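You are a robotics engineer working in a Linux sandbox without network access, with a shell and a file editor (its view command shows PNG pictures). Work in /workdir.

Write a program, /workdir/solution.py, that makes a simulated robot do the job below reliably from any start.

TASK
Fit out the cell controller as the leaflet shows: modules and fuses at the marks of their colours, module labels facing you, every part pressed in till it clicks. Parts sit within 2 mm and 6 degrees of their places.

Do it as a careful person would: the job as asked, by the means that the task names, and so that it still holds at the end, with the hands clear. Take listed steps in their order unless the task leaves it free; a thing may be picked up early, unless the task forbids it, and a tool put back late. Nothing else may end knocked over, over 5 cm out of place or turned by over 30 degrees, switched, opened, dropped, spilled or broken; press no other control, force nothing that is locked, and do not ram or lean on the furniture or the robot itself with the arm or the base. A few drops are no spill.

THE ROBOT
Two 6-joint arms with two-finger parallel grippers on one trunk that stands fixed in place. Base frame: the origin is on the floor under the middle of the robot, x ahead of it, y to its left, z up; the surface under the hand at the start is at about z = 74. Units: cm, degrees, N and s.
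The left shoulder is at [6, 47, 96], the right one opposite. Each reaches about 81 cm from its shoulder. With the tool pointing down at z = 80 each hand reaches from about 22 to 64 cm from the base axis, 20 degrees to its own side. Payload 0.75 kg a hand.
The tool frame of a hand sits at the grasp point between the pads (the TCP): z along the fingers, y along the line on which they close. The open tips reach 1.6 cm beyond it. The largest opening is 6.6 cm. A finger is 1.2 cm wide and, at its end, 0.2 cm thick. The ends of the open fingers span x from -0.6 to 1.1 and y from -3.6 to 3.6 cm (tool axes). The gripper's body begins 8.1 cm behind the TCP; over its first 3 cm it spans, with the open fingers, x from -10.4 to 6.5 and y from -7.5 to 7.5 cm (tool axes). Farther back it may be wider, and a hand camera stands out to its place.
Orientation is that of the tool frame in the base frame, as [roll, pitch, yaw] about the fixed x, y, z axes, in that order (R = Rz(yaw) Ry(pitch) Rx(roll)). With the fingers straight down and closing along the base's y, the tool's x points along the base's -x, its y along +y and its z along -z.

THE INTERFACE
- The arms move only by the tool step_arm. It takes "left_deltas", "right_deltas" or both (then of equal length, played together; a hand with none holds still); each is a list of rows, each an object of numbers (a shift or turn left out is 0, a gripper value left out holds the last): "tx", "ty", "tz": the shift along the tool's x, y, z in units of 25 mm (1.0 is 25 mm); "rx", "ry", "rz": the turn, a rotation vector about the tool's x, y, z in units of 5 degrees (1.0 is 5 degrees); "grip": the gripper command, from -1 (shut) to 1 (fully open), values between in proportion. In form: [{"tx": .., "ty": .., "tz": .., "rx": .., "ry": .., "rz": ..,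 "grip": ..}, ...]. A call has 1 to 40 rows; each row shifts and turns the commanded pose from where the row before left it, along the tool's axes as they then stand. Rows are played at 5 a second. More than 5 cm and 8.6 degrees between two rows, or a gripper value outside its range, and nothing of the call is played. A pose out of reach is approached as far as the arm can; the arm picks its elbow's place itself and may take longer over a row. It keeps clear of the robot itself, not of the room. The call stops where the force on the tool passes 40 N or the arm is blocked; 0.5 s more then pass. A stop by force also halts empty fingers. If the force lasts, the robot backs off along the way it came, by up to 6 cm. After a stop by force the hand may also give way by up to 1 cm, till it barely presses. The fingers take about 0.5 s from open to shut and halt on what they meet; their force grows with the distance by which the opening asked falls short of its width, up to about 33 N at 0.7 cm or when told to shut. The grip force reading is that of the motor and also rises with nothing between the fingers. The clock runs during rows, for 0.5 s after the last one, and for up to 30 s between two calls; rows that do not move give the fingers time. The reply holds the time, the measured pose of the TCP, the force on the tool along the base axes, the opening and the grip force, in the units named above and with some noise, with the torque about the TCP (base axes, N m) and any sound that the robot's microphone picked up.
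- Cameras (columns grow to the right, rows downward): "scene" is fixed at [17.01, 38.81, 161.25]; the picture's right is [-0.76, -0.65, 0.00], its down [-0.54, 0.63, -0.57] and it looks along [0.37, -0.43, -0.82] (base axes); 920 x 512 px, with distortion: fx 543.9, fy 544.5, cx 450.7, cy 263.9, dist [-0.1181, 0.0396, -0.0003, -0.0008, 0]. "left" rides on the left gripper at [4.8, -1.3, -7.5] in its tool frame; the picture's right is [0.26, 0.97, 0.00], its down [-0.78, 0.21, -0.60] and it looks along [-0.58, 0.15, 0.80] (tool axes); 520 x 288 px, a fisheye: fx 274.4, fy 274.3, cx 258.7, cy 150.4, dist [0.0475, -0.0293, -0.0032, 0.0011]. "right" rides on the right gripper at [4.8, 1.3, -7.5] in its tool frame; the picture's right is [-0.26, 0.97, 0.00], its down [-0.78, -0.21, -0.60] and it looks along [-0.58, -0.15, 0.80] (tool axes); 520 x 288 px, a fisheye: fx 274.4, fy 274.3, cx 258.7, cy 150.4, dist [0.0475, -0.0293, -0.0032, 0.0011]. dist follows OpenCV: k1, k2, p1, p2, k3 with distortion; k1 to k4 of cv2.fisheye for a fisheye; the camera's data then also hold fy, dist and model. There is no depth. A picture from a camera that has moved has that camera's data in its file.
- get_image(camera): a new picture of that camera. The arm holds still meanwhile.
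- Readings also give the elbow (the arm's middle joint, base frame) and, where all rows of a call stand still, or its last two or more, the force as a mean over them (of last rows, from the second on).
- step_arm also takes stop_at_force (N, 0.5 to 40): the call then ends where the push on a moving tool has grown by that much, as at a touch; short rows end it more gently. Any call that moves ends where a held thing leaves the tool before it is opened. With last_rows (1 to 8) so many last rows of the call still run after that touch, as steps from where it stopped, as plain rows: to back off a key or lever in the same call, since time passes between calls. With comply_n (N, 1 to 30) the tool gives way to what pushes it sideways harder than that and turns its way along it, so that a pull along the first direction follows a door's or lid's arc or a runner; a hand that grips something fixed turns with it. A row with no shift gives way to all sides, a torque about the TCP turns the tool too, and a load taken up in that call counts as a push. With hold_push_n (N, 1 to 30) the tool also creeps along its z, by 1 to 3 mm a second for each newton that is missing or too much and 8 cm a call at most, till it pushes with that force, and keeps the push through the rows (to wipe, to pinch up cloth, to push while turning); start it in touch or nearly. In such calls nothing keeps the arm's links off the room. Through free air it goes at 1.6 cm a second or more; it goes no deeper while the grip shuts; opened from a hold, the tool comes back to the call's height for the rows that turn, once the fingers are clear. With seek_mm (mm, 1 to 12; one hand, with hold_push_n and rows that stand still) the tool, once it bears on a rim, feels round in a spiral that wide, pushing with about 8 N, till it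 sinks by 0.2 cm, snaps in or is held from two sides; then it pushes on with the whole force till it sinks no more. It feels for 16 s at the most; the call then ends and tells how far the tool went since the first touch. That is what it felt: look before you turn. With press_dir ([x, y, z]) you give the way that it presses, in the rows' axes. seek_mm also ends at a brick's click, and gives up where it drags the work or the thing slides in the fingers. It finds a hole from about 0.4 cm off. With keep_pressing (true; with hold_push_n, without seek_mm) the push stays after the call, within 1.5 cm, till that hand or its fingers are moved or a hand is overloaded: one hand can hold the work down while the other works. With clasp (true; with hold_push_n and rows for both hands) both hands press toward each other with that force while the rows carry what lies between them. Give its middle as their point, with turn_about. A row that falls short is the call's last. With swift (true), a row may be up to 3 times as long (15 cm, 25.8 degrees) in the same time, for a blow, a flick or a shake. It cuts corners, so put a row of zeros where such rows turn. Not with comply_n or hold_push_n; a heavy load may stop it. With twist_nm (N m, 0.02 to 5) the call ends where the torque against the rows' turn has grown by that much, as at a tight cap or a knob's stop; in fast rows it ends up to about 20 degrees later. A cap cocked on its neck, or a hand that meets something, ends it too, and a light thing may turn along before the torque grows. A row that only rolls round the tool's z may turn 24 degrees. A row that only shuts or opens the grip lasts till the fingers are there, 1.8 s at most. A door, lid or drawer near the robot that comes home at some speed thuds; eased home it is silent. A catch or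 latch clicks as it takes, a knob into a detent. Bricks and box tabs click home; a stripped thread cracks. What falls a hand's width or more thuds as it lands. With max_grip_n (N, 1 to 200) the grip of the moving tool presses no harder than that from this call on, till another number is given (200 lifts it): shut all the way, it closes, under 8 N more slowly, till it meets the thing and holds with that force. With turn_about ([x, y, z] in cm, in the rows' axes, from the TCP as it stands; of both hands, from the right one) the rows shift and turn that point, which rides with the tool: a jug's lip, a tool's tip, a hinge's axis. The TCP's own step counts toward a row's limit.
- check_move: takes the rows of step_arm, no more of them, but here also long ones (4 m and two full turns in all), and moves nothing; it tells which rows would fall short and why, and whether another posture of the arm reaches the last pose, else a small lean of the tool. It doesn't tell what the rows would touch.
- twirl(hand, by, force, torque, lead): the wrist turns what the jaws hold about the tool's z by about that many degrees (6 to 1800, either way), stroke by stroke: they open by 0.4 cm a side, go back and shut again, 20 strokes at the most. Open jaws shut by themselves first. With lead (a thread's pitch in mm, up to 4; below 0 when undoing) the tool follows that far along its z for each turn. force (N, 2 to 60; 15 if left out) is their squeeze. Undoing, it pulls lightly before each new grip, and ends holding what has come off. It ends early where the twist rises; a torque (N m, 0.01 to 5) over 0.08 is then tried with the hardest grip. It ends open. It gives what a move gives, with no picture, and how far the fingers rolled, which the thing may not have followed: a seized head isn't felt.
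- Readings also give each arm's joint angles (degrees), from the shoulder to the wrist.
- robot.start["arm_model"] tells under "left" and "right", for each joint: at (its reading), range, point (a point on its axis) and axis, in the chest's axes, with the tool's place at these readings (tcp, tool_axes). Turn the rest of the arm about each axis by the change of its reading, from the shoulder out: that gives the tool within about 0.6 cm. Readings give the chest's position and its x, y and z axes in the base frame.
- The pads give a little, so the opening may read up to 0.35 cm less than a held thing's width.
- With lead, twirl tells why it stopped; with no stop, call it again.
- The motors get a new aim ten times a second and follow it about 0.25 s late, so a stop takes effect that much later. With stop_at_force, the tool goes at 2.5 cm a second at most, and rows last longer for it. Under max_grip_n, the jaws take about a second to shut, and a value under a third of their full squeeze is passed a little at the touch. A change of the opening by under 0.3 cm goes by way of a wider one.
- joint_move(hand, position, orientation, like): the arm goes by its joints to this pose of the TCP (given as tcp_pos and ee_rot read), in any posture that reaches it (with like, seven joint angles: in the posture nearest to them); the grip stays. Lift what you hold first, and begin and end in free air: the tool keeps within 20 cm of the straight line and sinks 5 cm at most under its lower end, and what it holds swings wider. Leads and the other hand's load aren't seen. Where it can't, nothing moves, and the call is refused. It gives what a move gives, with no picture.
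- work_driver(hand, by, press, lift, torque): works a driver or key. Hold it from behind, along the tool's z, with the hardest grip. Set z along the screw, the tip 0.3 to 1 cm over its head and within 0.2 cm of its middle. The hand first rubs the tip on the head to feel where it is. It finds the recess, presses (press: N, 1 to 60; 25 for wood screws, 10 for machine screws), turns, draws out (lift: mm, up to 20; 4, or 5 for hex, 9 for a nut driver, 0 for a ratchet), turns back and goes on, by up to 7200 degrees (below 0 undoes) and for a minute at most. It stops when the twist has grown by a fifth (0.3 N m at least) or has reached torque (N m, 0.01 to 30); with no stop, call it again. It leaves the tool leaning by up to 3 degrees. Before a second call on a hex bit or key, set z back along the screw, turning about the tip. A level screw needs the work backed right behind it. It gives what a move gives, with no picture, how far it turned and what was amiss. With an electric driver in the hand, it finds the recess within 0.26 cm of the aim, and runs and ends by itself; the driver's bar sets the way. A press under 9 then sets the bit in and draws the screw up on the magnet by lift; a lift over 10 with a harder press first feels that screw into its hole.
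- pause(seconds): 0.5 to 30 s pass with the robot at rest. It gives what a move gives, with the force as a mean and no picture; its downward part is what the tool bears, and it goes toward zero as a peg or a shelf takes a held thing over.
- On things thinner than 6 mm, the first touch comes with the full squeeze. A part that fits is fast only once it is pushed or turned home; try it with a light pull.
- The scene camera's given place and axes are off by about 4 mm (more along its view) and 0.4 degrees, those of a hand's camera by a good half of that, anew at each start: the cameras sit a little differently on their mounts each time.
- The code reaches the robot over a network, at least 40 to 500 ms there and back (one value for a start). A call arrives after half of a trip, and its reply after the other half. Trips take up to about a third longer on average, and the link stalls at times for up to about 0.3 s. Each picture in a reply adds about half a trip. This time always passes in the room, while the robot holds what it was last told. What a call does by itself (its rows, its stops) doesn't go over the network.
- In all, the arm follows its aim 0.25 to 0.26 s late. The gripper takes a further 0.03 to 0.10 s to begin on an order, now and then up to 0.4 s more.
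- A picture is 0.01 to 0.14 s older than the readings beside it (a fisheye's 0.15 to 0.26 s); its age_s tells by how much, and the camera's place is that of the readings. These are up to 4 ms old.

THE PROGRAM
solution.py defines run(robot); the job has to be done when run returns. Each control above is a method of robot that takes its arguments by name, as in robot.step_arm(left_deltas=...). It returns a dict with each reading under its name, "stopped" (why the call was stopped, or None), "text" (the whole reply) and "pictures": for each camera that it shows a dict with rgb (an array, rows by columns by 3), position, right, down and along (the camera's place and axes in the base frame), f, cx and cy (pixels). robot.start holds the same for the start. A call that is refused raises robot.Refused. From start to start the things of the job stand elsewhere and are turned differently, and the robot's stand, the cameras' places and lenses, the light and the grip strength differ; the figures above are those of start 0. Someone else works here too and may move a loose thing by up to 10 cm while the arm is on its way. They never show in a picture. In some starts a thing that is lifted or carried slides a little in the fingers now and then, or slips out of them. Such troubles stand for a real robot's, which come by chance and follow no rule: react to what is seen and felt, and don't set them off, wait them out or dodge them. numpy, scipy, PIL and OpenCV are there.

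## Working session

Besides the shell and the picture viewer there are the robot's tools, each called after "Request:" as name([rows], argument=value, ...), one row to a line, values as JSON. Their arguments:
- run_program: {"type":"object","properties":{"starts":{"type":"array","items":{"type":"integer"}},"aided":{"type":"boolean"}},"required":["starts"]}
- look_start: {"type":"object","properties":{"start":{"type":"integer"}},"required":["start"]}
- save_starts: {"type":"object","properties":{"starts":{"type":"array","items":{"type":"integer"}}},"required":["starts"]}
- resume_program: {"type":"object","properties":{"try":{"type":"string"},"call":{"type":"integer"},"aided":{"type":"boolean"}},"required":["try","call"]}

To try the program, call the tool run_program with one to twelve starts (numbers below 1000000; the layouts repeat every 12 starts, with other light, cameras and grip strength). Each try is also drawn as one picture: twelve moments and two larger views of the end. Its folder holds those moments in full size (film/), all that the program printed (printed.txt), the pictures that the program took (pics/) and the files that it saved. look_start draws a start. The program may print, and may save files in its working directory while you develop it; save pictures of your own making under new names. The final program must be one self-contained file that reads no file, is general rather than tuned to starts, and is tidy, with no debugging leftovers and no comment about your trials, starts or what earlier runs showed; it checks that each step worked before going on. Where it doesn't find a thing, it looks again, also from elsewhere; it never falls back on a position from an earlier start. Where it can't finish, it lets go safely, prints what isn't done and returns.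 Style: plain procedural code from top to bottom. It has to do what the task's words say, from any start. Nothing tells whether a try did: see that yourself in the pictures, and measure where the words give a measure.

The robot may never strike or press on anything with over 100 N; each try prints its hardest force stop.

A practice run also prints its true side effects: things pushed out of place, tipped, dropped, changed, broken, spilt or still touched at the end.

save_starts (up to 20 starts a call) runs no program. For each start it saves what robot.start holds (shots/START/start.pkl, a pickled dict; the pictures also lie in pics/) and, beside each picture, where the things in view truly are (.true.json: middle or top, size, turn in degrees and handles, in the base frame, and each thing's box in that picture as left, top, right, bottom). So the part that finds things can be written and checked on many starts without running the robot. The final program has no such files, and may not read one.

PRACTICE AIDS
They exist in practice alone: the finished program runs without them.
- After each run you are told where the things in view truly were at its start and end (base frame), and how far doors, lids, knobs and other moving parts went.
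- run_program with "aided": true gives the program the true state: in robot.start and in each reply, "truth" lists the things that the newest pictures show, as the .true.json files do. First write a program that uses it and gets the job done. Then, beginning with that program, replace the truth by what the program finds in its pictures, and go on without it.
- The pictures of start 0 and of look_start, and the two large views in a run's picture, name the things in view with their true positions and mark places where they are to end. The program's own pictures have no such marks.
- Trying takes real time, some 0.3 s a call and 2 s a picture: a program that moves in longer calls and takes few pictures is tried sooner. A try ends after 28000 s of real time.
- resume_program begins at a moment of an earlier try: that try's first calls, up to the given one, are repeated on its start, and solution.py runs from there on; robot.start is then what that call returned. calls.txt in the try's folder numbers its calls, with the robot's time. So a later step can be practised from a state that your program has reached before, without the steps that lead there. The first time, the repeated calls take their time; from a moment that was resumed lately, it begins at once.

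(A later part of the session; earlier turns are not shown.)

View /workdir/v/a.png

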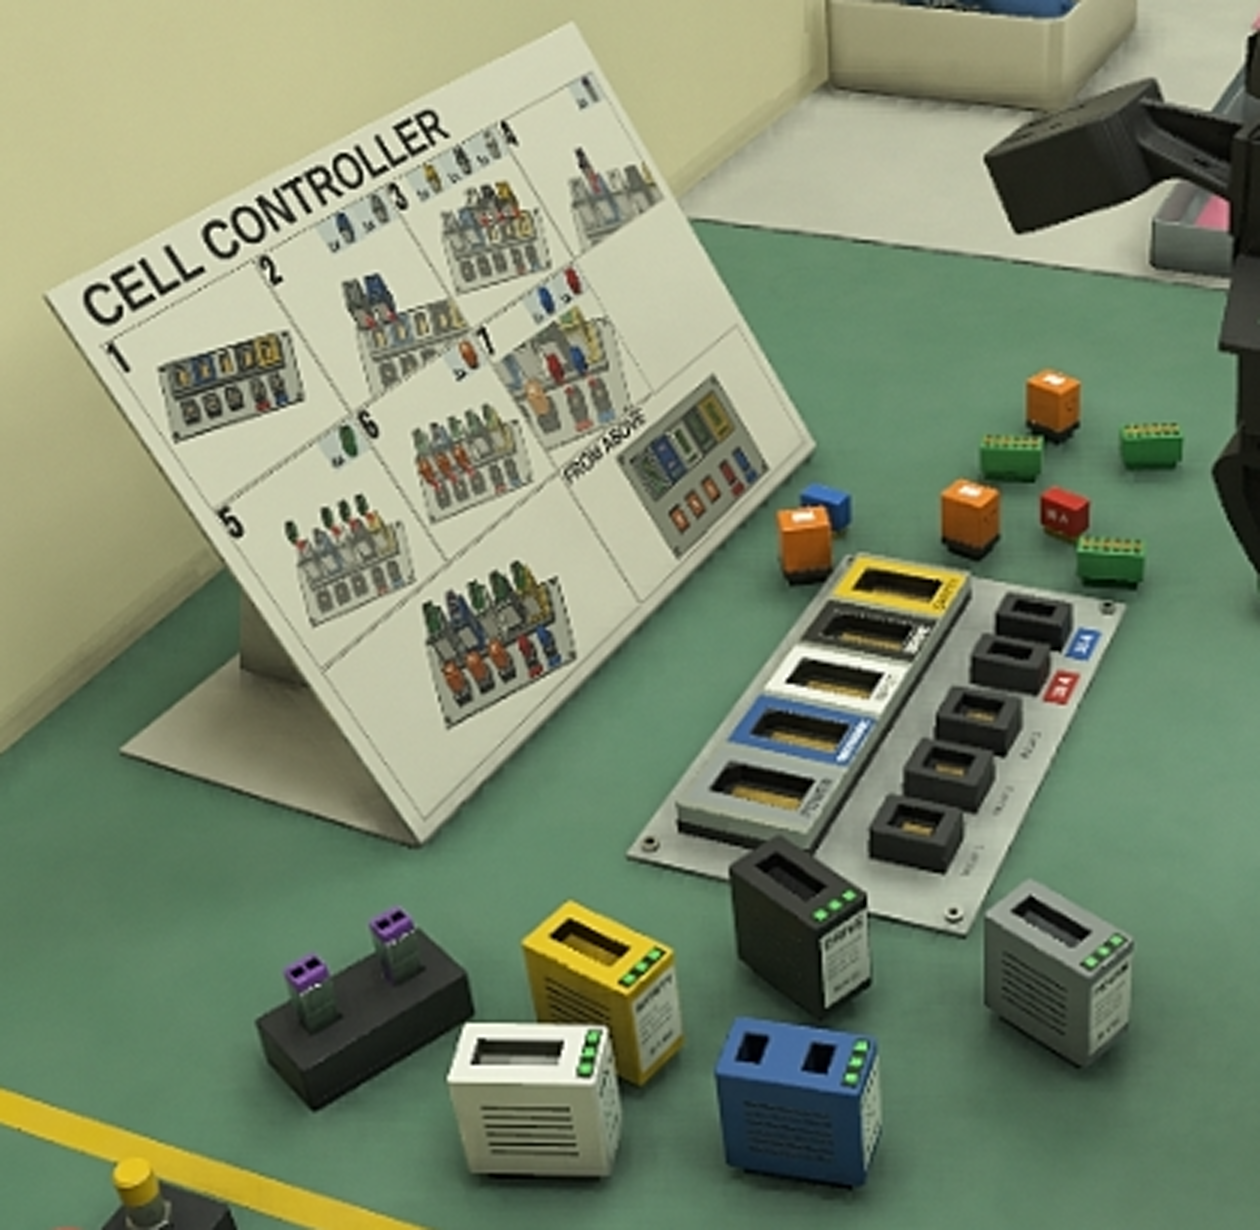

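```bash
cd /workdir; mkdir -p dev; cat > dev/geo.py <<'EOF'
import numpy as np, cv2, pickle, json
def cam_R(p): return np.array([p['right'],p['down'],p['along']],float).T
def project(p,X):
    R=cam_R(p); u,_,vt=np.linalg.svd(R); R=u@vt
    q=(np.asarray(X,float)-p['position'])@R
    d=p['dist']
    if p['model']=='fisheye':
        r=np.hypot(q[...,0],q[...,1])+1e-12; th=np.arctan2(r,q[...,2]); t2=th*th
        s=th*(1+t2*(d[0]+t2*(d[1]+t2*(d[2]+t2*d[3]))))/r
        x,y=q[...,0]*s,q[...,1]*s
    else:
        a,b=q[...,0]/q[...,2],q[...,1]/q[...,2]; r2=a*a+b*b
        k=1+r2*(d[0]+r2*(d[1]+r2*d[4]))
        x=a*k+2*d[2]*a*b+d[3]*(r2+2*a*a); y=b*k+d[2]*(r2+2*b*b)+2*d[3]*a*b
    return np.stack([x*p['f']+p['cx'],y*p['fy']+p['cy']],-1)
def ortho(p,z,x0,x1,y0,y1,s):
    xs=np.arange(x1,x0,-1/s); ys=np.arange(y1,y0,-1/s)
    X=np.stack([*np.meshgrid(xs,ys,indexing='ij'),np.full((len(xs),len(ys)),z)],-1)
    uv=project(p,X).astype(np.float32)
    return cv2.remap(np.ascontiguousarray(p['rgb'][:,:,::-1]),uv[...,0],uv[...,1],cv2.INTER_CUBIC)
def start(i): return pickle.load(open(f'/workdir/shots/{i}/start.pkl','rb'))
EOF
cd dev; python3 -c "
from geo import *
ims=[]
for i in range(12):
    im=ortho(start(i)['pictures']['scene'],74.3,30,85,-45,35,7)
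    for x in range(30,86,10):
        cv2.line(im,(0,(85-x)*7),(im.shape[1],(85-x)*7),(0,0,255),1); cv2.putText(im,str(x),(0,(85-x)*7),0,.4,(0,255,255))
    for y in range(-40,35,10):
        cv2.line(im,((35-y)*7,0),((35-y)*7,500),(0,0,255),1); cv2.putText(im,str(y),((35-y)*7,10),0,.4,(0,255,255))
    ims.append(im)
cv2.imwrite('../v/a.png',np.vstack([np.hstack(ims[k*3:k*3+3]) for k in range(4)]))
"
```

```text
(no output)
```

View /workdir/v/a.png

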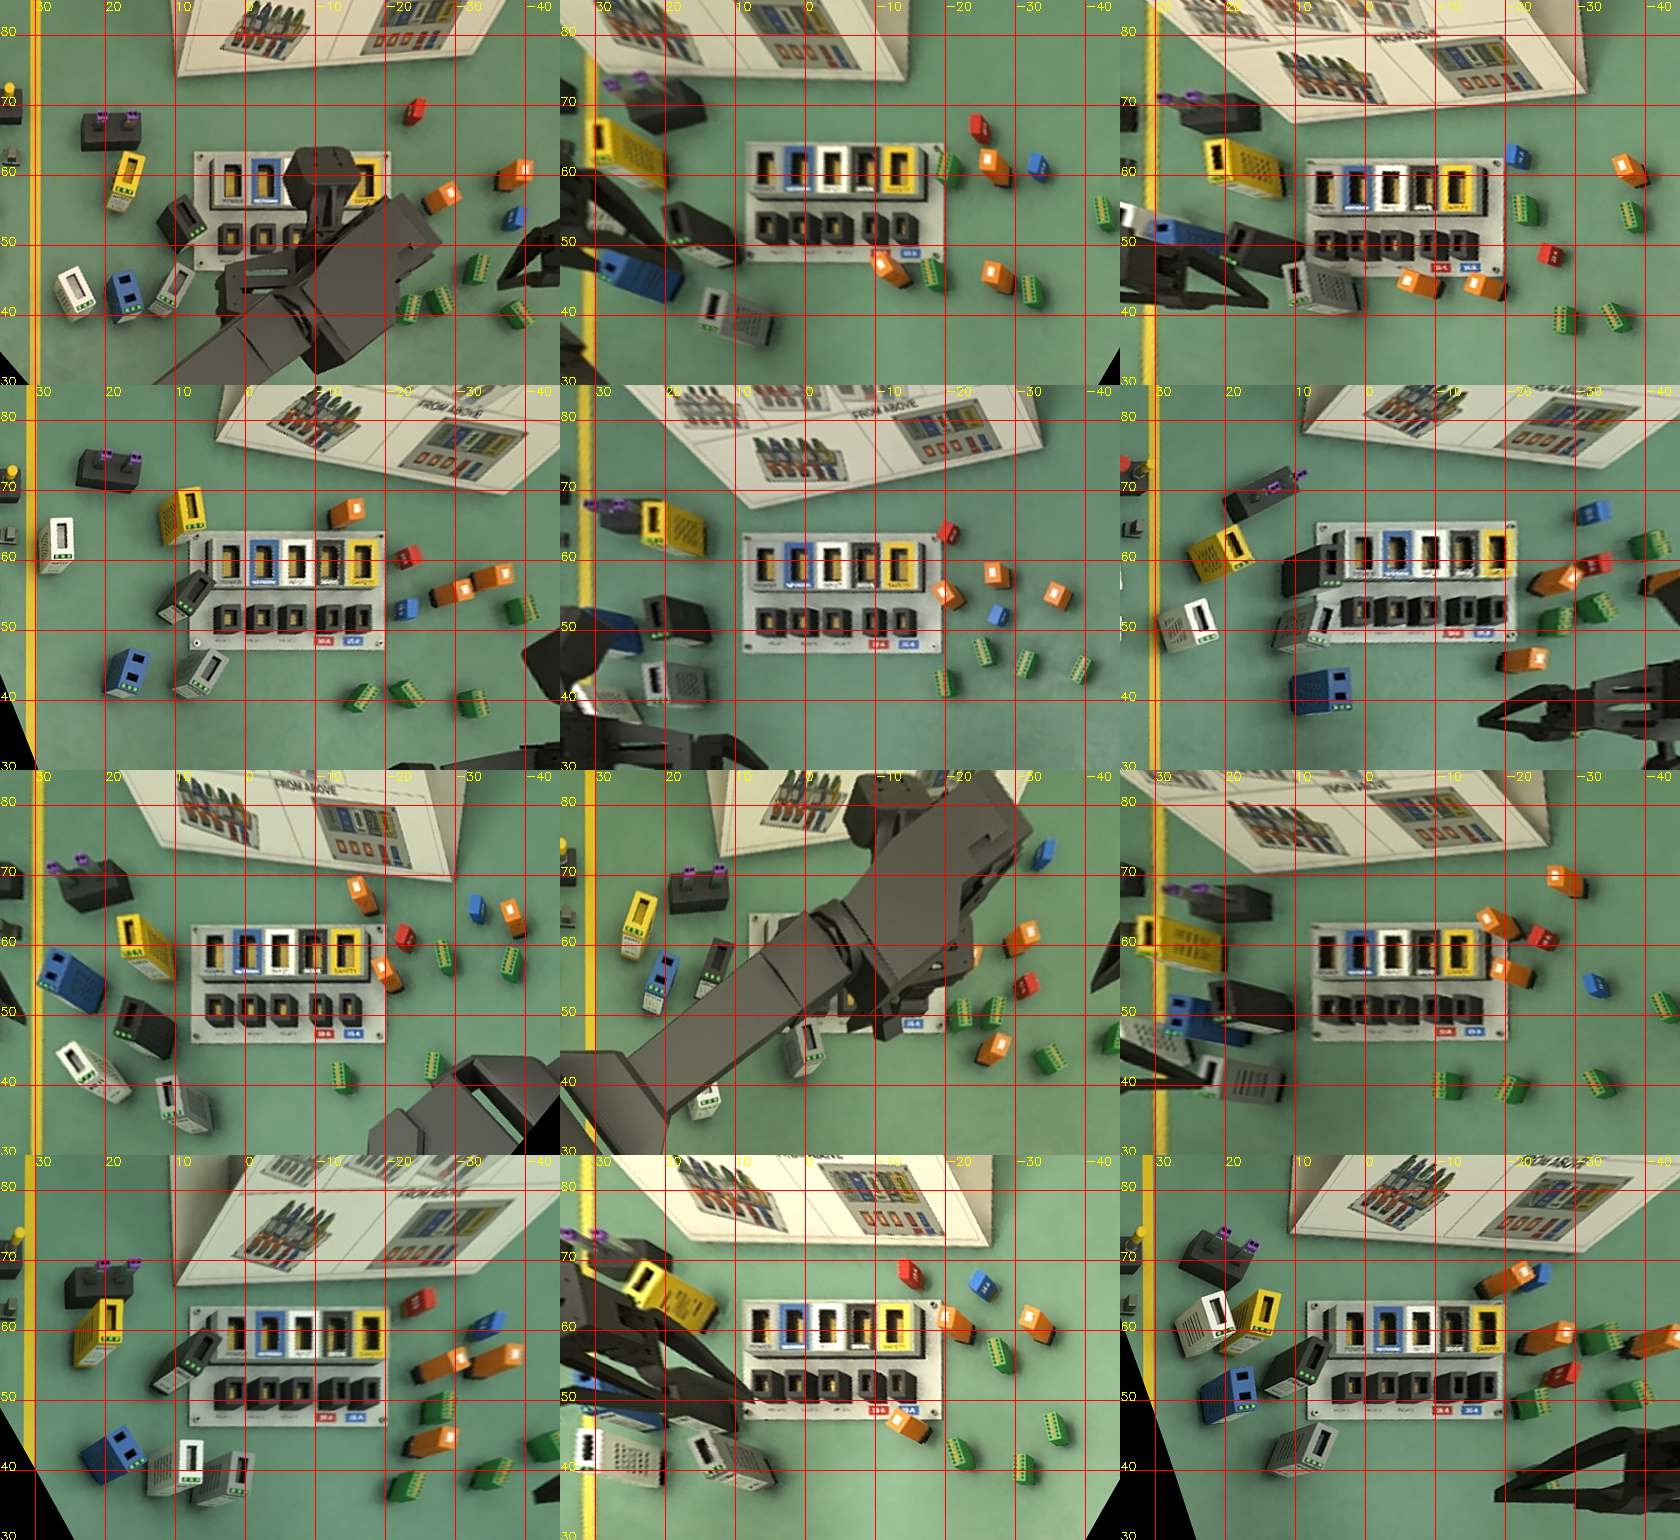

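```bash
cd /workdir; cat > dev/base0.py <<'EOF'
import numpy as np, cv2, pickle, time
from scipy.spatial.transform import Rotation as Rot
LOG=[]
CMD={}
def rd(r,h):
    return np.array(r[h+'_tcp_pos'],float), Rot.from_euler('xyz',r[h+'_ee_rot'],degrees=True).as_matrix()
def toolR(pitch,az=0,flip=False):
    t=np.radians(pitch)
    z=np.array([np.sin(t),0,-np.cos(t)]); y=np.array([0,-1. if flip else 1.,0]); x=np.cross(y,z)
    return Rot.from_euler('z',az,degrees=True).as_matrix()@np.array([x,y,z]).T
def rows(p0,R0,p1,R1,cm=2.5,deg=7,grip=None):
    rv=Rot.from_matrix(R0.T@R1).as_rotvec()
    n=max(1,int(np.ceil(max(np.linalg.norm(p1-p0)/cm,np.degrees(np.linalg.norm(rv))/deg))))
    out=[];R=R0
    for i in range(n):
        t=R.T@(p1-p0)/n/2.5; w=np.degrees(rv)/n/5
        d=dict(tx=t[0],ty=t[1],tz=t[2],rx=w[0],ry=w[1],rz=w[2])
        d={k:float(v) for k,v in d.items()}
        if grip is not None: d['grip']=grip
        out.append(d); R=R@Rot.from_rotvec(rv/n).as_matrix()
    return out
def log(tag,r):
    e={k:v for k,v in r.items()}; e['tag']=tag; e['cmd']={h:(c[0].copy(),c[1].copy()) for h,c in CMD.items()}
    LOG.append(e); return r
def save(): pickle.dump(LOG,open('log.pkl','wb'))
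def go(robot,h,p,R,grip=None,cm=2.5,**kw):
    p=np.array(p,float)
    rs=rows(*CMD[h],p,R,cm=cm,grip=grip)
    for i in range(0,len(rs),40):
        t=time.time(); r=robot.step_arm(**{h+'_deltas':rs[i:i+40]},**kw)
    CMD[h]=(p,R); q,Q=rd(r,h)
    print(h,'t',r['time_s'],'cmd',p.round(2),'err',(q-p).round(2),np.degrees(Rot.from_matrix(Q@R.T).as_rotvec()).round(1),'F',r[h+'_wrist_force'],'J',r[h+'_joint angles'],r['stopped'],list(r.get('pictures',{})),round(time.time()-t,2))
    return log('go',r)
def snap(robot,c,tag=''):
    return log('snap '+c+' '+tag,robot.get_image(camera=c))
def init(robot):
    for h in ('left','right'): CMD[h]=rd(robot.start,h)
    log('start',robot.start)
EOF
cat dev/base0.py > solution.py; cat >> solution.py <<'EOF'
def run(robot):
    init(robot)
    try:
        r=robot.step_arm(left_deltas=[{}]); print(r['text'], list(r), list(r['pictures']))
        for i in range(3):
            r=robot.step_arm(left_deltas=[{'tx':0.0}]); print(r['left_tcp_pos'],r['left_ee_rot'],r['time_s'])
        go(robot,'left',[35,25,100],toolR(0))
        go(robot,'right',[45,-12,95],toolR(20))
        t=time.time(); r=snap(robot,'right'); print(r['text'],time.time()-t)
        go(robot,'right',[56,-16,92],toolR(35))
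        snap(robot,'right','leaflet')
        go(robot,'right',[60,-18,90],toolR(35,10))
        snap(robot,'right','leaflet')
        go(robot,'right',[57,-5,92],toolR(45,15))
        snap(robot,'right','leaflet')
        go(robot,'right',[45,-12,92],toolR(20))
        go(robot,'right',[45,-10,84],toolR(0))
        snap(robot,'right','plate')
        go(robot,'right',[45,-10,96],toolR(0))
        go(robot,'right',[45,-10,96],toolR(0,0,False)@Rot.from_euler('z',90,degrees=True).as_matrix())
        go(robot,'right',[45,-10,96],toolR(0,0,True))
        go(robot,'right',[55,-8,90],toolR(45,0,True))
        snap(robot,'right','flip')
        snap(robot,'scene','flip')
        go(robot,'right',[58,-2,84],toolR(50,0,True))
        snap(robot,'right','flip')
        snap(robot,'scene','flip')
        snap(robot,'left','flip')
        r=robot.check_move(right_deltas=rows(*CMD['right'],np.array([63,2,84.]),toolR(50,0,True)))
        print(r['text'])
    finally:
        save()
EOF
```

```text
(no output)
```

Request:
run_program(starts=[0], aided=true)

```text
start 0: the program ran to its end; ended at 29 s after 27 calls; force stops 0; side effects: none; picture: runs/003_start0/film.png
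truly, at the start (base frame, cm): power module middle [43.0, 12.4, 77.0], turned -119.0 degrees; terminal plug middle [41.1, -21.5, 75.3], turned -103.0 degrees; network module middle [42.2, 18.8, 77.0], turned -74.0 degrees; input module middle [42.5, 25.5, 77.0], turned -64.0 degrees; terminal plug middle [42.3, -26.0, 75.3], turned -67.0 degrees; drive module middle [52.2, 10.9, 77.0], turned -57.0 degrees; terminal plug middle [46.7, -31.1, 75.3], turned -103.0 degrees; safety module middle [57.9, 18.6, 77.0], turned -106.0 degrees; terminal plug middle [40.4, -36.9, 75.3], turned -53.0 degrees; fibre transceiver middle [66.2, 22.0, 77.0], turned -89.0 degrees; fibre transceiver middle [66.3, 18.0, 77.0], turned -89.0 degrees; relay middle [44.9, -12.9, 76.0], turned -91.0 degrees; relay middle [56.3, -25.5, 76.0], turned -62.0 degrees; relay middle [59.4, -35.6, 76.0], turned -95.0 degrees; plug-in fuse middle [68.8, -22.4, 75.3], turned -101.0 degrees; plug-in fuse middle [53.8, -36.4, 75.3], turned -104.0 degrees
truly, at the end (base frame, cm): power module middle [43.0, 12.4, 77.0], turned -119.0 degrees; terminal plug middle [41.1, -21.5, 75.3], turned -103.0 degrees; network module middle [42.2, 18.8, 77.0], turned -74.0 degrees; input module middle [42.5, 25.5, 77.0], turned -64.0 degrees; terminal plug middle [42.3, -26.0, 75.3], turned -67.0 degrees; drive module middle [52.2, 10.9, 77.0], turned -57.0 degrees; terminal plug middle [46.7, -31.1, 75.3], turned -103.0 degrees; safety module middle [57.9, 18.6, 77.0], turned -106.0 degrees; terminal plug middle [40.4, -36.9, 75.3], turned -53.0 degrees; fibre transceiver middle [66.2, 22.0, 77.0], turned -89.0 degrees; fibre transceiver middle [66.3, 18.0, 77.0], turned -89.0 degrees; relay middle [44.9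, -12.9, 76.0], turned -91.0 degrees; relay middle [56.3, -25.5, 76.0], turned -62.0 degrees; relay middle [59.4, -35.6, 76.0], turned -95.0 degrees; plug-in fuse middle [68.8, -22.4, 75.3], turned -101.0 degrees; plug-in fuse middle [53.8, -36.4, 75.3], turned -104.0 degrees
t_ft_torque', 'left_opening', 'left_finger_force', 'left_joint angles', 'left_elbow', 'right_tcp_pos', 'right_ee_rot', 'right_wrist_force', 'right_mean force', 'right_ft_torque', 'right_opening', 'right_finger_force', 'right_joint angles', 'right_elbow', "left joints allow a turn about the tool's z of", 'chest position', 'chest axes', 'truth', 'pictures'] []
[33.87, 9.81, 98.1] [178.9, -0.8, 179.7] 1.7
[33.87, 9.81, 98.09] [178.9, -0.8, 179.7] 2.6
[33.87, 9.81, 98.09] [178.9, -0.8, 179.7] 3.5
left t 5.6 cmd [ 35.  25. 100.] err [ 0.05  0.02 -0.29] [-0.1  0.3  0.4] F [3.4, -2.5, 0.4] J [37.0, 2.3, 0.0, 99.4, 0.3, 78.6, 37.2] None [] 1.44
right t 7.3 cmd [ 45. -12.  95.] err [-0.11 -0.34  0.32] [-0.3  0.7 -0.3] F [-3.2, -2.6, 0.1] J [47.1, 25.2, 0.0, 77.2, -15.7, 65.3, 52.4] None [] 1.84
taken 1.5289692878723145
right t 9.3 cmd [ 56. -16.  92.] err [-0.51 -0.08  0.03] [-0.2  0.6  0.1] F [-3.5, -2.9, -0.8] J [39.0, 31.8, 0.0, 77.4, -29.3, 46.8, 54.5] None [] 1.1
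right t 10.8 cmd [ 60. -18.  90.] err [-0.43 -0.51 -0.01] [-0.1  0.5 -0.4] F [-3.7, -2.9, 0.3] J [32.1, 34.9, 0.0, 76.0, -20.3, 38.5, 34.9] None [] 0.78
right t 13.1 cmd [57. -5. 92.] err [-0.22 -0.21  0.13] [-0.1  0.3 -0.1] F [-2.9, -2.6, 1.3] J [45.7, 41.7, 0.0, 64.0, -34.6, 39.3, 50.9] None [] 1.19
right t 15.3 cmd [ 45. -12.  92.] err [ 0.24 -0.12 -0.65] [-0.6  0.1  0.2] F [3.9, 4.6, -0.6] J [47.2, 28.0, 0.0, 80.5, -17.2, 59.3, 54.2] None [] 1.31
right t 16.8 cmd [ 45. -10.  84.] err [-0.11 -0.06  0.25] [-0.1 -0.3  0.2] F [-4.7, -3.7, -1.1] J [43.6, 43.8, 0.0, 64.2, -0.2, 71.8, 43.5] None [] 1.26
right t 18.8 cmd [ 45. -10.  96.] err [-0.19 -0.09 -1.43] [-1.1  1.   0.1] F [-0.6, -1.4, -2.2] J [43.6, 40.7, 0.0, 49.9, -0.1, 90.9, 43.4] None [] 0.94
right t 22.2 cmd [ 45. -10.  96.] err [-0.09  0.11 -0.78] [-0.5  0.7  0.8] F [2.8, 2.7, 0.2] J [43.6, 40.7, 0.0, 48.8, 0.2, 91.4, 132.8] None [] 2.21
right t 24.3 cmd [ 45. -10.  96.] err [-0.07  0.07 -0.77] [-0.1  1.  48.7] F [3.4, 3.9, 0.0] J [43.5, 40.6, 0.0, 48.8, 0.2, 91.4, 174.8] None [] 2.54
right t 26.4 cmd [55. -8. 90.] err [-4.53  6.44  0.73] [-0.1 -0.2 47.7] F [0.9, 1.0, 1.2] J [45.1, 35.0, 0.0, 79.3, 5.1, 20.7, 173.3] None [] 1.72
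right t 28.1 cmd [58. -2. 84.] err [-8.77  2.69  3.87] [-1.3  3.4 48.7] F [-3.0, -4.0, 0.2] J [47.5, 38.7, 0.0, 79.3, 4.1, 15.4, 175.3] None [] 1.03
right hand would fall short: row 2 (row 2: joint 6 at its end (1 is at the shoulder); short by 2.3 cm and 1.0 degrees; another posture of the arm reaches the last pose)
```

```bash
cd /workdir/runs/003_start0; ls . pics film; head -40 printed.txt | cut -c1-400; cat calls.txt | head -30 | cut -c1-200
```

```text
.:
calls.txt
film
film.png
log.pkl
pics
printed.txt
solution.py

film:
00_0s.png
01_6s.png
02_6s.png
03_11s.png
04_17s.png
05_17s.png
06_22s.png
07_22s.png
08_27s.png
09_29s.png
10_29s.png
11_29s.png

pics:
000_left.json
000_left.png
000_right.json
000_right.png
000_scene.json
000_scene.png
008_right.json
008_right.png
010_right.json
010_right.png
013_right.json
013_right.png
015_right.json
015_right.png
019_right.json
019_right.png
025_right.json
025_right.png
026_scene.json
026_scene.png
028_right.json
028_right.png
029_scene.json
029_scene.png
030_left.json
030_left.png
time_s: 0.8
left_tcp_pos: [33.88, 9.81, 98.1]
left_ee_rot: [178.9, -0.8, 179.7]
left_wrist_force: [0.9, -0.6, 1.7]
left_mean force: [0.31, -0.83, 0.39]
left_ft_torque: [0.03, 0.04, 0.0]
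left_opening: 6.6
left_finger_force: 0.0
left_joint angles: [53.1, 22.8, 0.0, 73.5, 0.0, 85.0, 52.8]
left_elbow: [16.23, 33.32, 121.17]
right_tcp_pos: [37.79, -17.66, 100.36]
right_ee_rot: [-179.3, -0.8, -179.8]
right_wrist_force: [0.1, -0.3, -1.0]
right_mean force: [0.15, 0.32, -0.12]
right_ft_torque: [0.01, 0.04, 0.02]
right_opening: 6.6
right_finger_force: 0.0
right_joint angles: [42.7, 15.6, 0.0, 80.1, 0.0, 85.5, 42.4]
right_elbow: [16.24, -37.85, 123.17]
left joints allow a turn about the tool's z of: [220.0, -120.0]
chest position: [0.0, 0.0, 96.0]
chest axes: [[1.0, 0.0, 0.0], [0.0, 1.0, 0.0], [0.0, 0.0, 1.0]] ['stopped', 'text', 'time_s', 'left_tcp_pos', 'left_ee_rot', 'left_wrist_force', 'left_mean force', 'left_ft_torque', 'left_opening', 'left_finger_force', 'left_joint angles', 'left_elbow', 'right_tcp_pos', 'right_ee_rot', 'right_wrist_force', 'right_mean force', 'right_ft_torque', 'right_opening', 'right_finger_force', 'right_joint a
[33.87, 9.81, 98.1] [178.9, -0.8, 179.7] 1.7
[33.87, 9.81, 98.09] [178.9, -0.8, 179.7] 2.6
[33.87, 9.81, 98.09] [178.9, -0.8, 179.7] 3.5
left t 5.6 cmd [ 35.  25. 100.] err [ 0.05  0.02 -0.29] [-0.1  0.3  0.4] F [3.4, -2.5, 0.4] J [37.0, 2.3, 0.0, 99.4, 0.3, 78.6, 37.2] None [] 1.44
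right t 7.3 cmd [ 45. -12.  95.] err [-0.11 -0.34  0.32] [-0.3  0.7 -0.3] F [-3.2, -2.6, 0.1] J [47.1, 25.2, 0.0, 77.2, -15.7, 65.3, 52.4] None [] 1.84
taken 1.5289692878723145
right t 9.3 cmd [ 56. -16.  92.] err [-0.51 -0.08  0.03] [-0.2  0.6  0.1] F [-3.5, -2.9, -0.8] J [39.0, 31.8, 0.0, 77.4, -29.3, 46.8, 54.5] None [] 1.1
right t 10.8 cmd [ 60. -18.  90.] err [-0.43 -0.51 -0.01] [-0.1  0.5 -0.4] F [-3.7, -2.9, 0.3] J [32.1, 34.9, 0.0, 76.0, -20.3, 38.5, 34.9] None [] 0.78
right t 13.1 cmd [57. -5. 92.] err [-0.22 -0.21  0.13] [-0.1  0.3 -0.1] F [-2.9, -2.6, 1.3] J [45.7, 41.7, 0.0, 64.0, -34.6, 39.3, 50.9] None [] 1.19
right t 15.3 cmd [ 45. -12.  92.] err [ 0.24 -0.12 -0.65] [-0.6  0.1  0.2] F [3.9, 4.6, -0.6] J [47.2, 28.0, 0.0, 80.5, -17.2, 59.3, 54.2] None [] 1.31
right t 16.8 cmd [ 45. -10.  84.] err [-0.11 -0.06  0.25] [-0.1 -0.3  0.2] F [-4.7, -3.7, -1.1] J [43.6, 43.8, 0.0, 64.2, -0.2, 71.8, 43.5] None [] 1.26
right t 18.8 cmd [ 45. -10.  96.] err [-0.19 -0.09 -1.43] [-1.1  1.   0.1] F [-0.6, -1.4, -2.2] J [43.6, 40.7, 0.0, 49.9, -0.1, 90.9, 43.4] None [] 0.94
right t 22.2 cmd [ 45. -10.  96.] err [-0.09  0.11 -0.78] [-0.5  0.7  0.8] F [2.8, 2.7, 0.2] J [43.6, 40.7, 0.0, 48.8, 0.2, 91.4, 132.8] None [] 2.21
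right t 24.3 cmd [ 45. -10.  96.] err [-0.07  0.07 -0.77] [-0.1  1.  48.7] F [3.4, 3.9, 0.0] J [43.5, 40.6, 0.0, 48.8, 0.2, 91.4, 174.8] None [] 2.54
right t 26.4 cmd [55. -8. 90.] err [-4.53  6.44  0.73] [-0.1 -0.2 47.7] F [0.9, 1.0, 1.2] J [45.1, 35.0, 0.0, 79.3, 5.1, 20.7, 173.3] None [] 1.72
right t 28.1 cmd [58. -2. 84.] err [-8.77  2.69  3.87] [-1.3  3.4 48.7] F [-3.0, -4.0, 0.2] J [47.5, 38.7, 0.0, 79.3, 4.1, 15.4, 175.3] None [] 1.03
right hand would fall short: row 2 (row 2: joint 6 at its end (1 is at the shoulder); short by 2.3 cm and 1.0 degrees; another posture of the arm reaches the last pose)
1 0.8 s step_arm
2 1.7 s step_arm
3 2.6 s step_arm
4 3.5 s step_arm
5 5.6 s step_arm
6 7.3 s step_arm
7 7.5 s get_image
8 9.3 s step_arm
9 9.5 s get_image
10 10.8 s step_arm
11 11.0 s get_image
12 13.1 s step_arm
13 13.3 s get_image
14 15.3 s step_arm
15 16.8 s step_arm
16 17.0 s get_image
17 18.8 s step_arm
18 22.2 s step_arm
19 24.3 s step_arm
20 26.4 s step_arm
21 26.5 s get_image
22 26.8 s get_image
23 28.1 s step_arm
24 28.2 s get_image
25 28.5 s get_image
26 28.8 s get_image
27 29.1 s check_move
```

View /workdir/runs/003_start0/film.png

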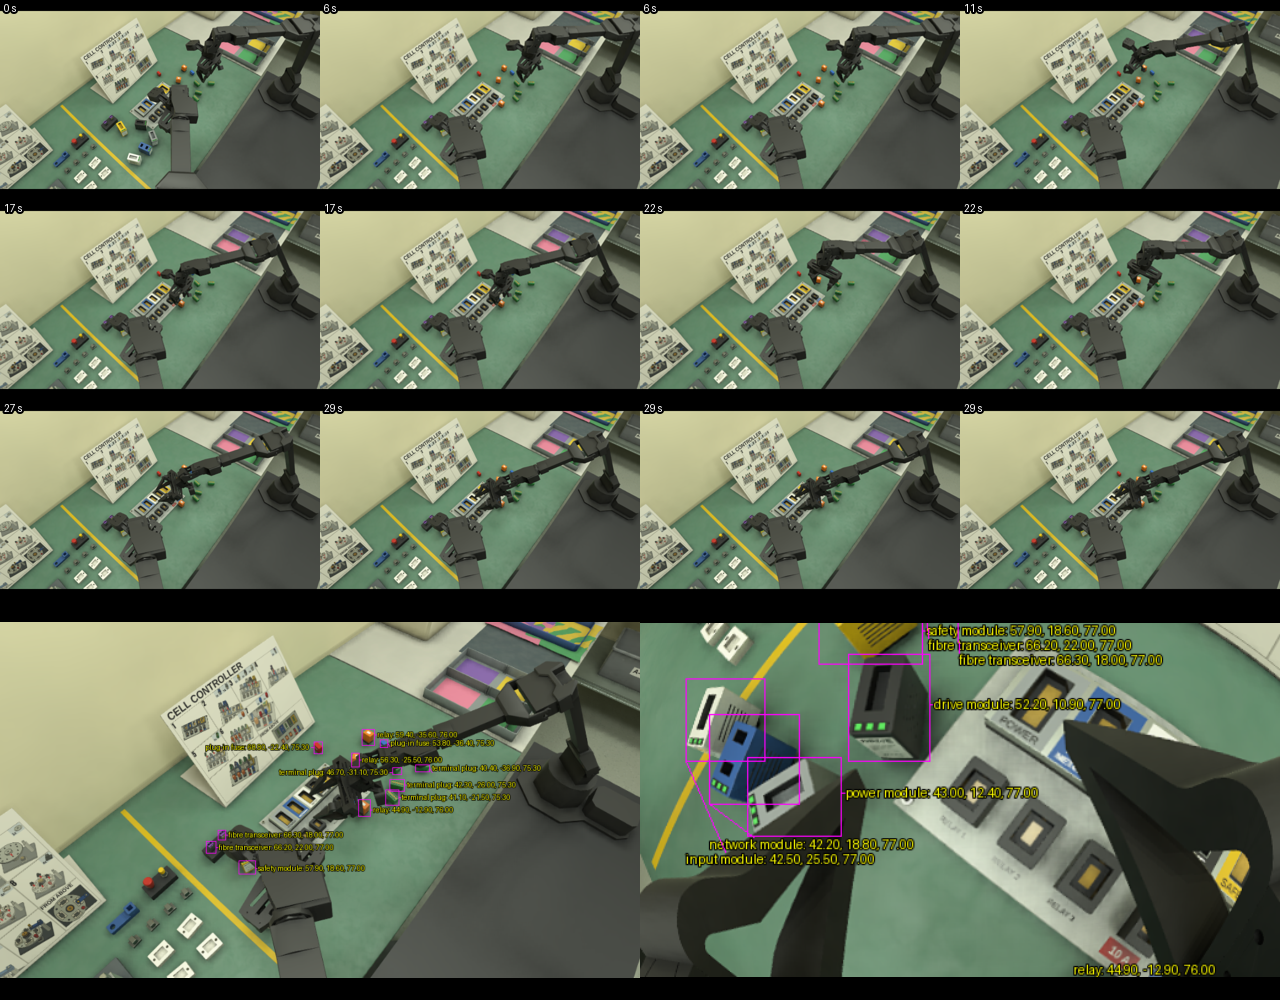

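```bash
cd /workdir; cat > dev/mont.py <<'EOF'
import sys,cv2,numpy as np
def mont(ims,cols,out,s=2,labels=None):
    h=max(i.shape[0] for i in ims); w=max(i.shape[1] for i in ims)
    L=[]
    for k,i in enumerate(ims):
        c=np.zeros((h,w,3),np.uint8); c[:i.shape[0],:i.shape[1]]=i
        if s!=1: c=cv2.resize(c,None,fx=s,fy=s,interpolation=cv2.INTER_CUBIC)
        if labels: cv2.putText(c,str(labels[k]),(4,16),0,.5,(0,255,255),1)
        L.append(c)
    while len(L)%cols: L.append(L[0]*0)
    cv2.imwrite(out,np.vstack([np.hstack(L[i:i+cols]) for i in range(0,len(L),cols)]))
if __name__=='__main__':
    cols=int(sys.argv[1]); s=float(sys.argv[2]); fs=sys.argv[3:]
    ims=[cv2.imread(f[:-1] if f.endswith('r') else f) for f in fs]
    ims=[i[::-1,::-1] if f.endswith('r') else i for i,f in zip(ims,fs)]
    mont(ims,cols,'/workdir/v/a.png',s,[f.split('/')[-1] for f in fs])
EOF
cd runs/003_start0/pics; python3 /workdir/dev/mont.py 2 1.9 010_right.pngr 013_right.pngr 015_right.pngr 019_right.pngr
```

```text
(no output)
```

View /workdir/v/a.png

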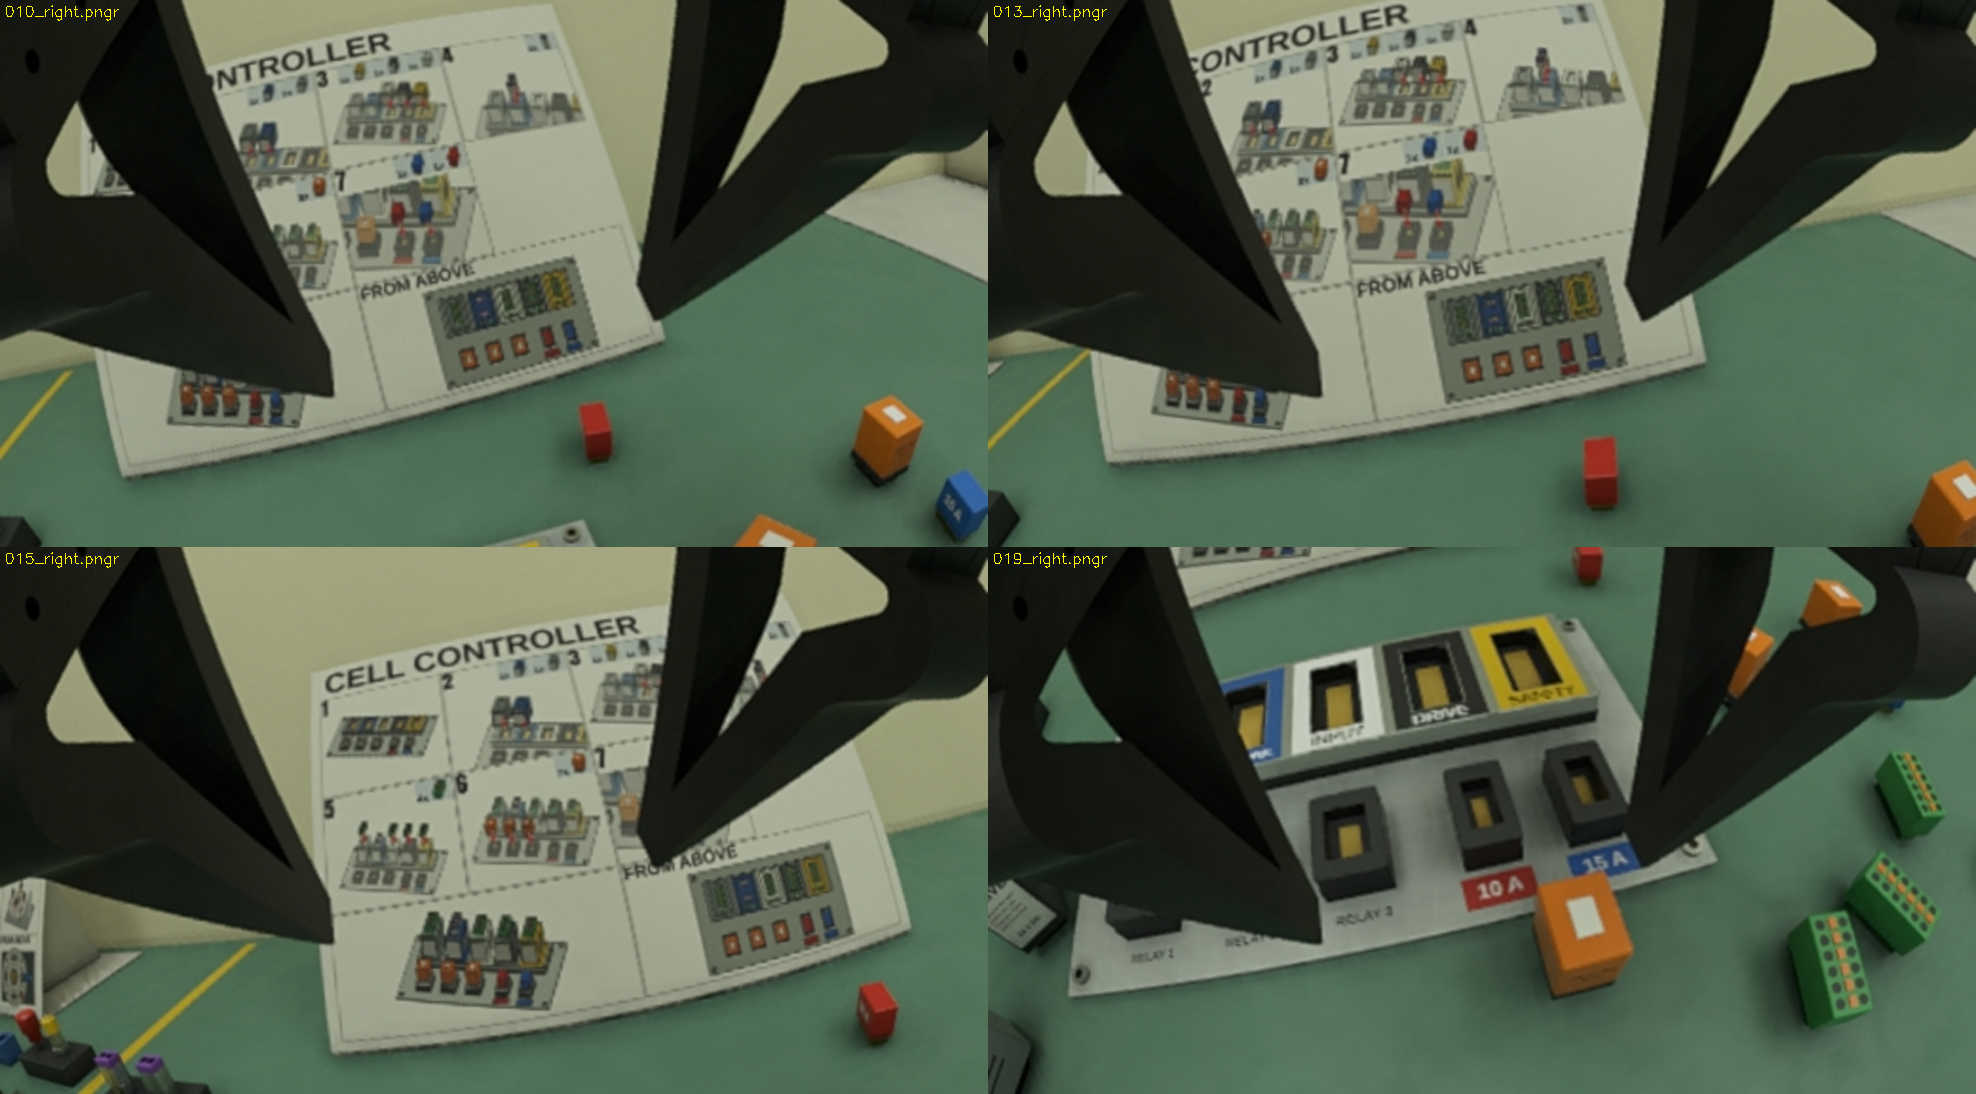

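```bash
cd /workdir; cat >> dev/base0.py <<'EOF'
def flip(robot,h,p):
    for a in (-90,-180):
        go(robot,h,p,toolR(0)@Rot.from_euler('z',a*(1 if h=='right' else -1),degrees=True).as_matrix())
EOF
cat dev/base0.py > solution.py; cat >> solution.py <<'EOF'
def run(robot):
    init(robot)
    rng=np.random.default_rng(1)
    try:
        go(robot,'left',[35,40,100],toolR(0))
        go(robot,'right',[35,-45,100],toolR(0))
        flip(robot,'left',[35,40,100]); flip(robot,'right',[35,-45,100])
        snap(robot,'scene','clear')
        for h,s in (('right',-1),('left',1)):
            pts=[(50,15,92,35,0),(48,6,96,40,0),(52,4,88,45,0),(56,6,85,50,0),(50,0,84,45,-15),(44,2,88,50,15),(42,4,95,55,0),(40,0,86,55,-20),(48,10,86,20,0),(55,14,85,35,0),(58,12,88,45,20),(50,20,90,40,-35),(50,5,100,45,-30),(45,8,90,10,25),(40,-6,90,50,-30),(53,2,92,55,-10),(56,20,86,30,0),(45,22,86,35,20),(42,28,85,45,-20),(52,30,84,40,0),(62,24,85,45,0),(66,20,86,50,-10),(38,14,86,55,0),(50,15,92,35,0)]
            for x,y,z,t,az in pts:
                if h=='right': z-=1.5 if y>18 else 0
                go(robot,h,[x,s*y,z],toolR(t,s*az,True),cm=2)
                robot.pause(seconds=0.5)
                log('still',robot.step_arm(**{h+'_deltas':[{}]}))
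                snap(robot,h)
            go(robot,h,[35,s*40,100],toolR(0,0,True))
        # gripper seen by the other hand
        go(robot,'right',[42,-8,92],toolR(45,0,True))
        go(robot,'left',[36,22,94],toolR(45,-70,True))
        snap(robot,'left','grip')
        snap(robot,'scene','grip')
    finally:
        save()
EOF
```

```text
(no output)
```

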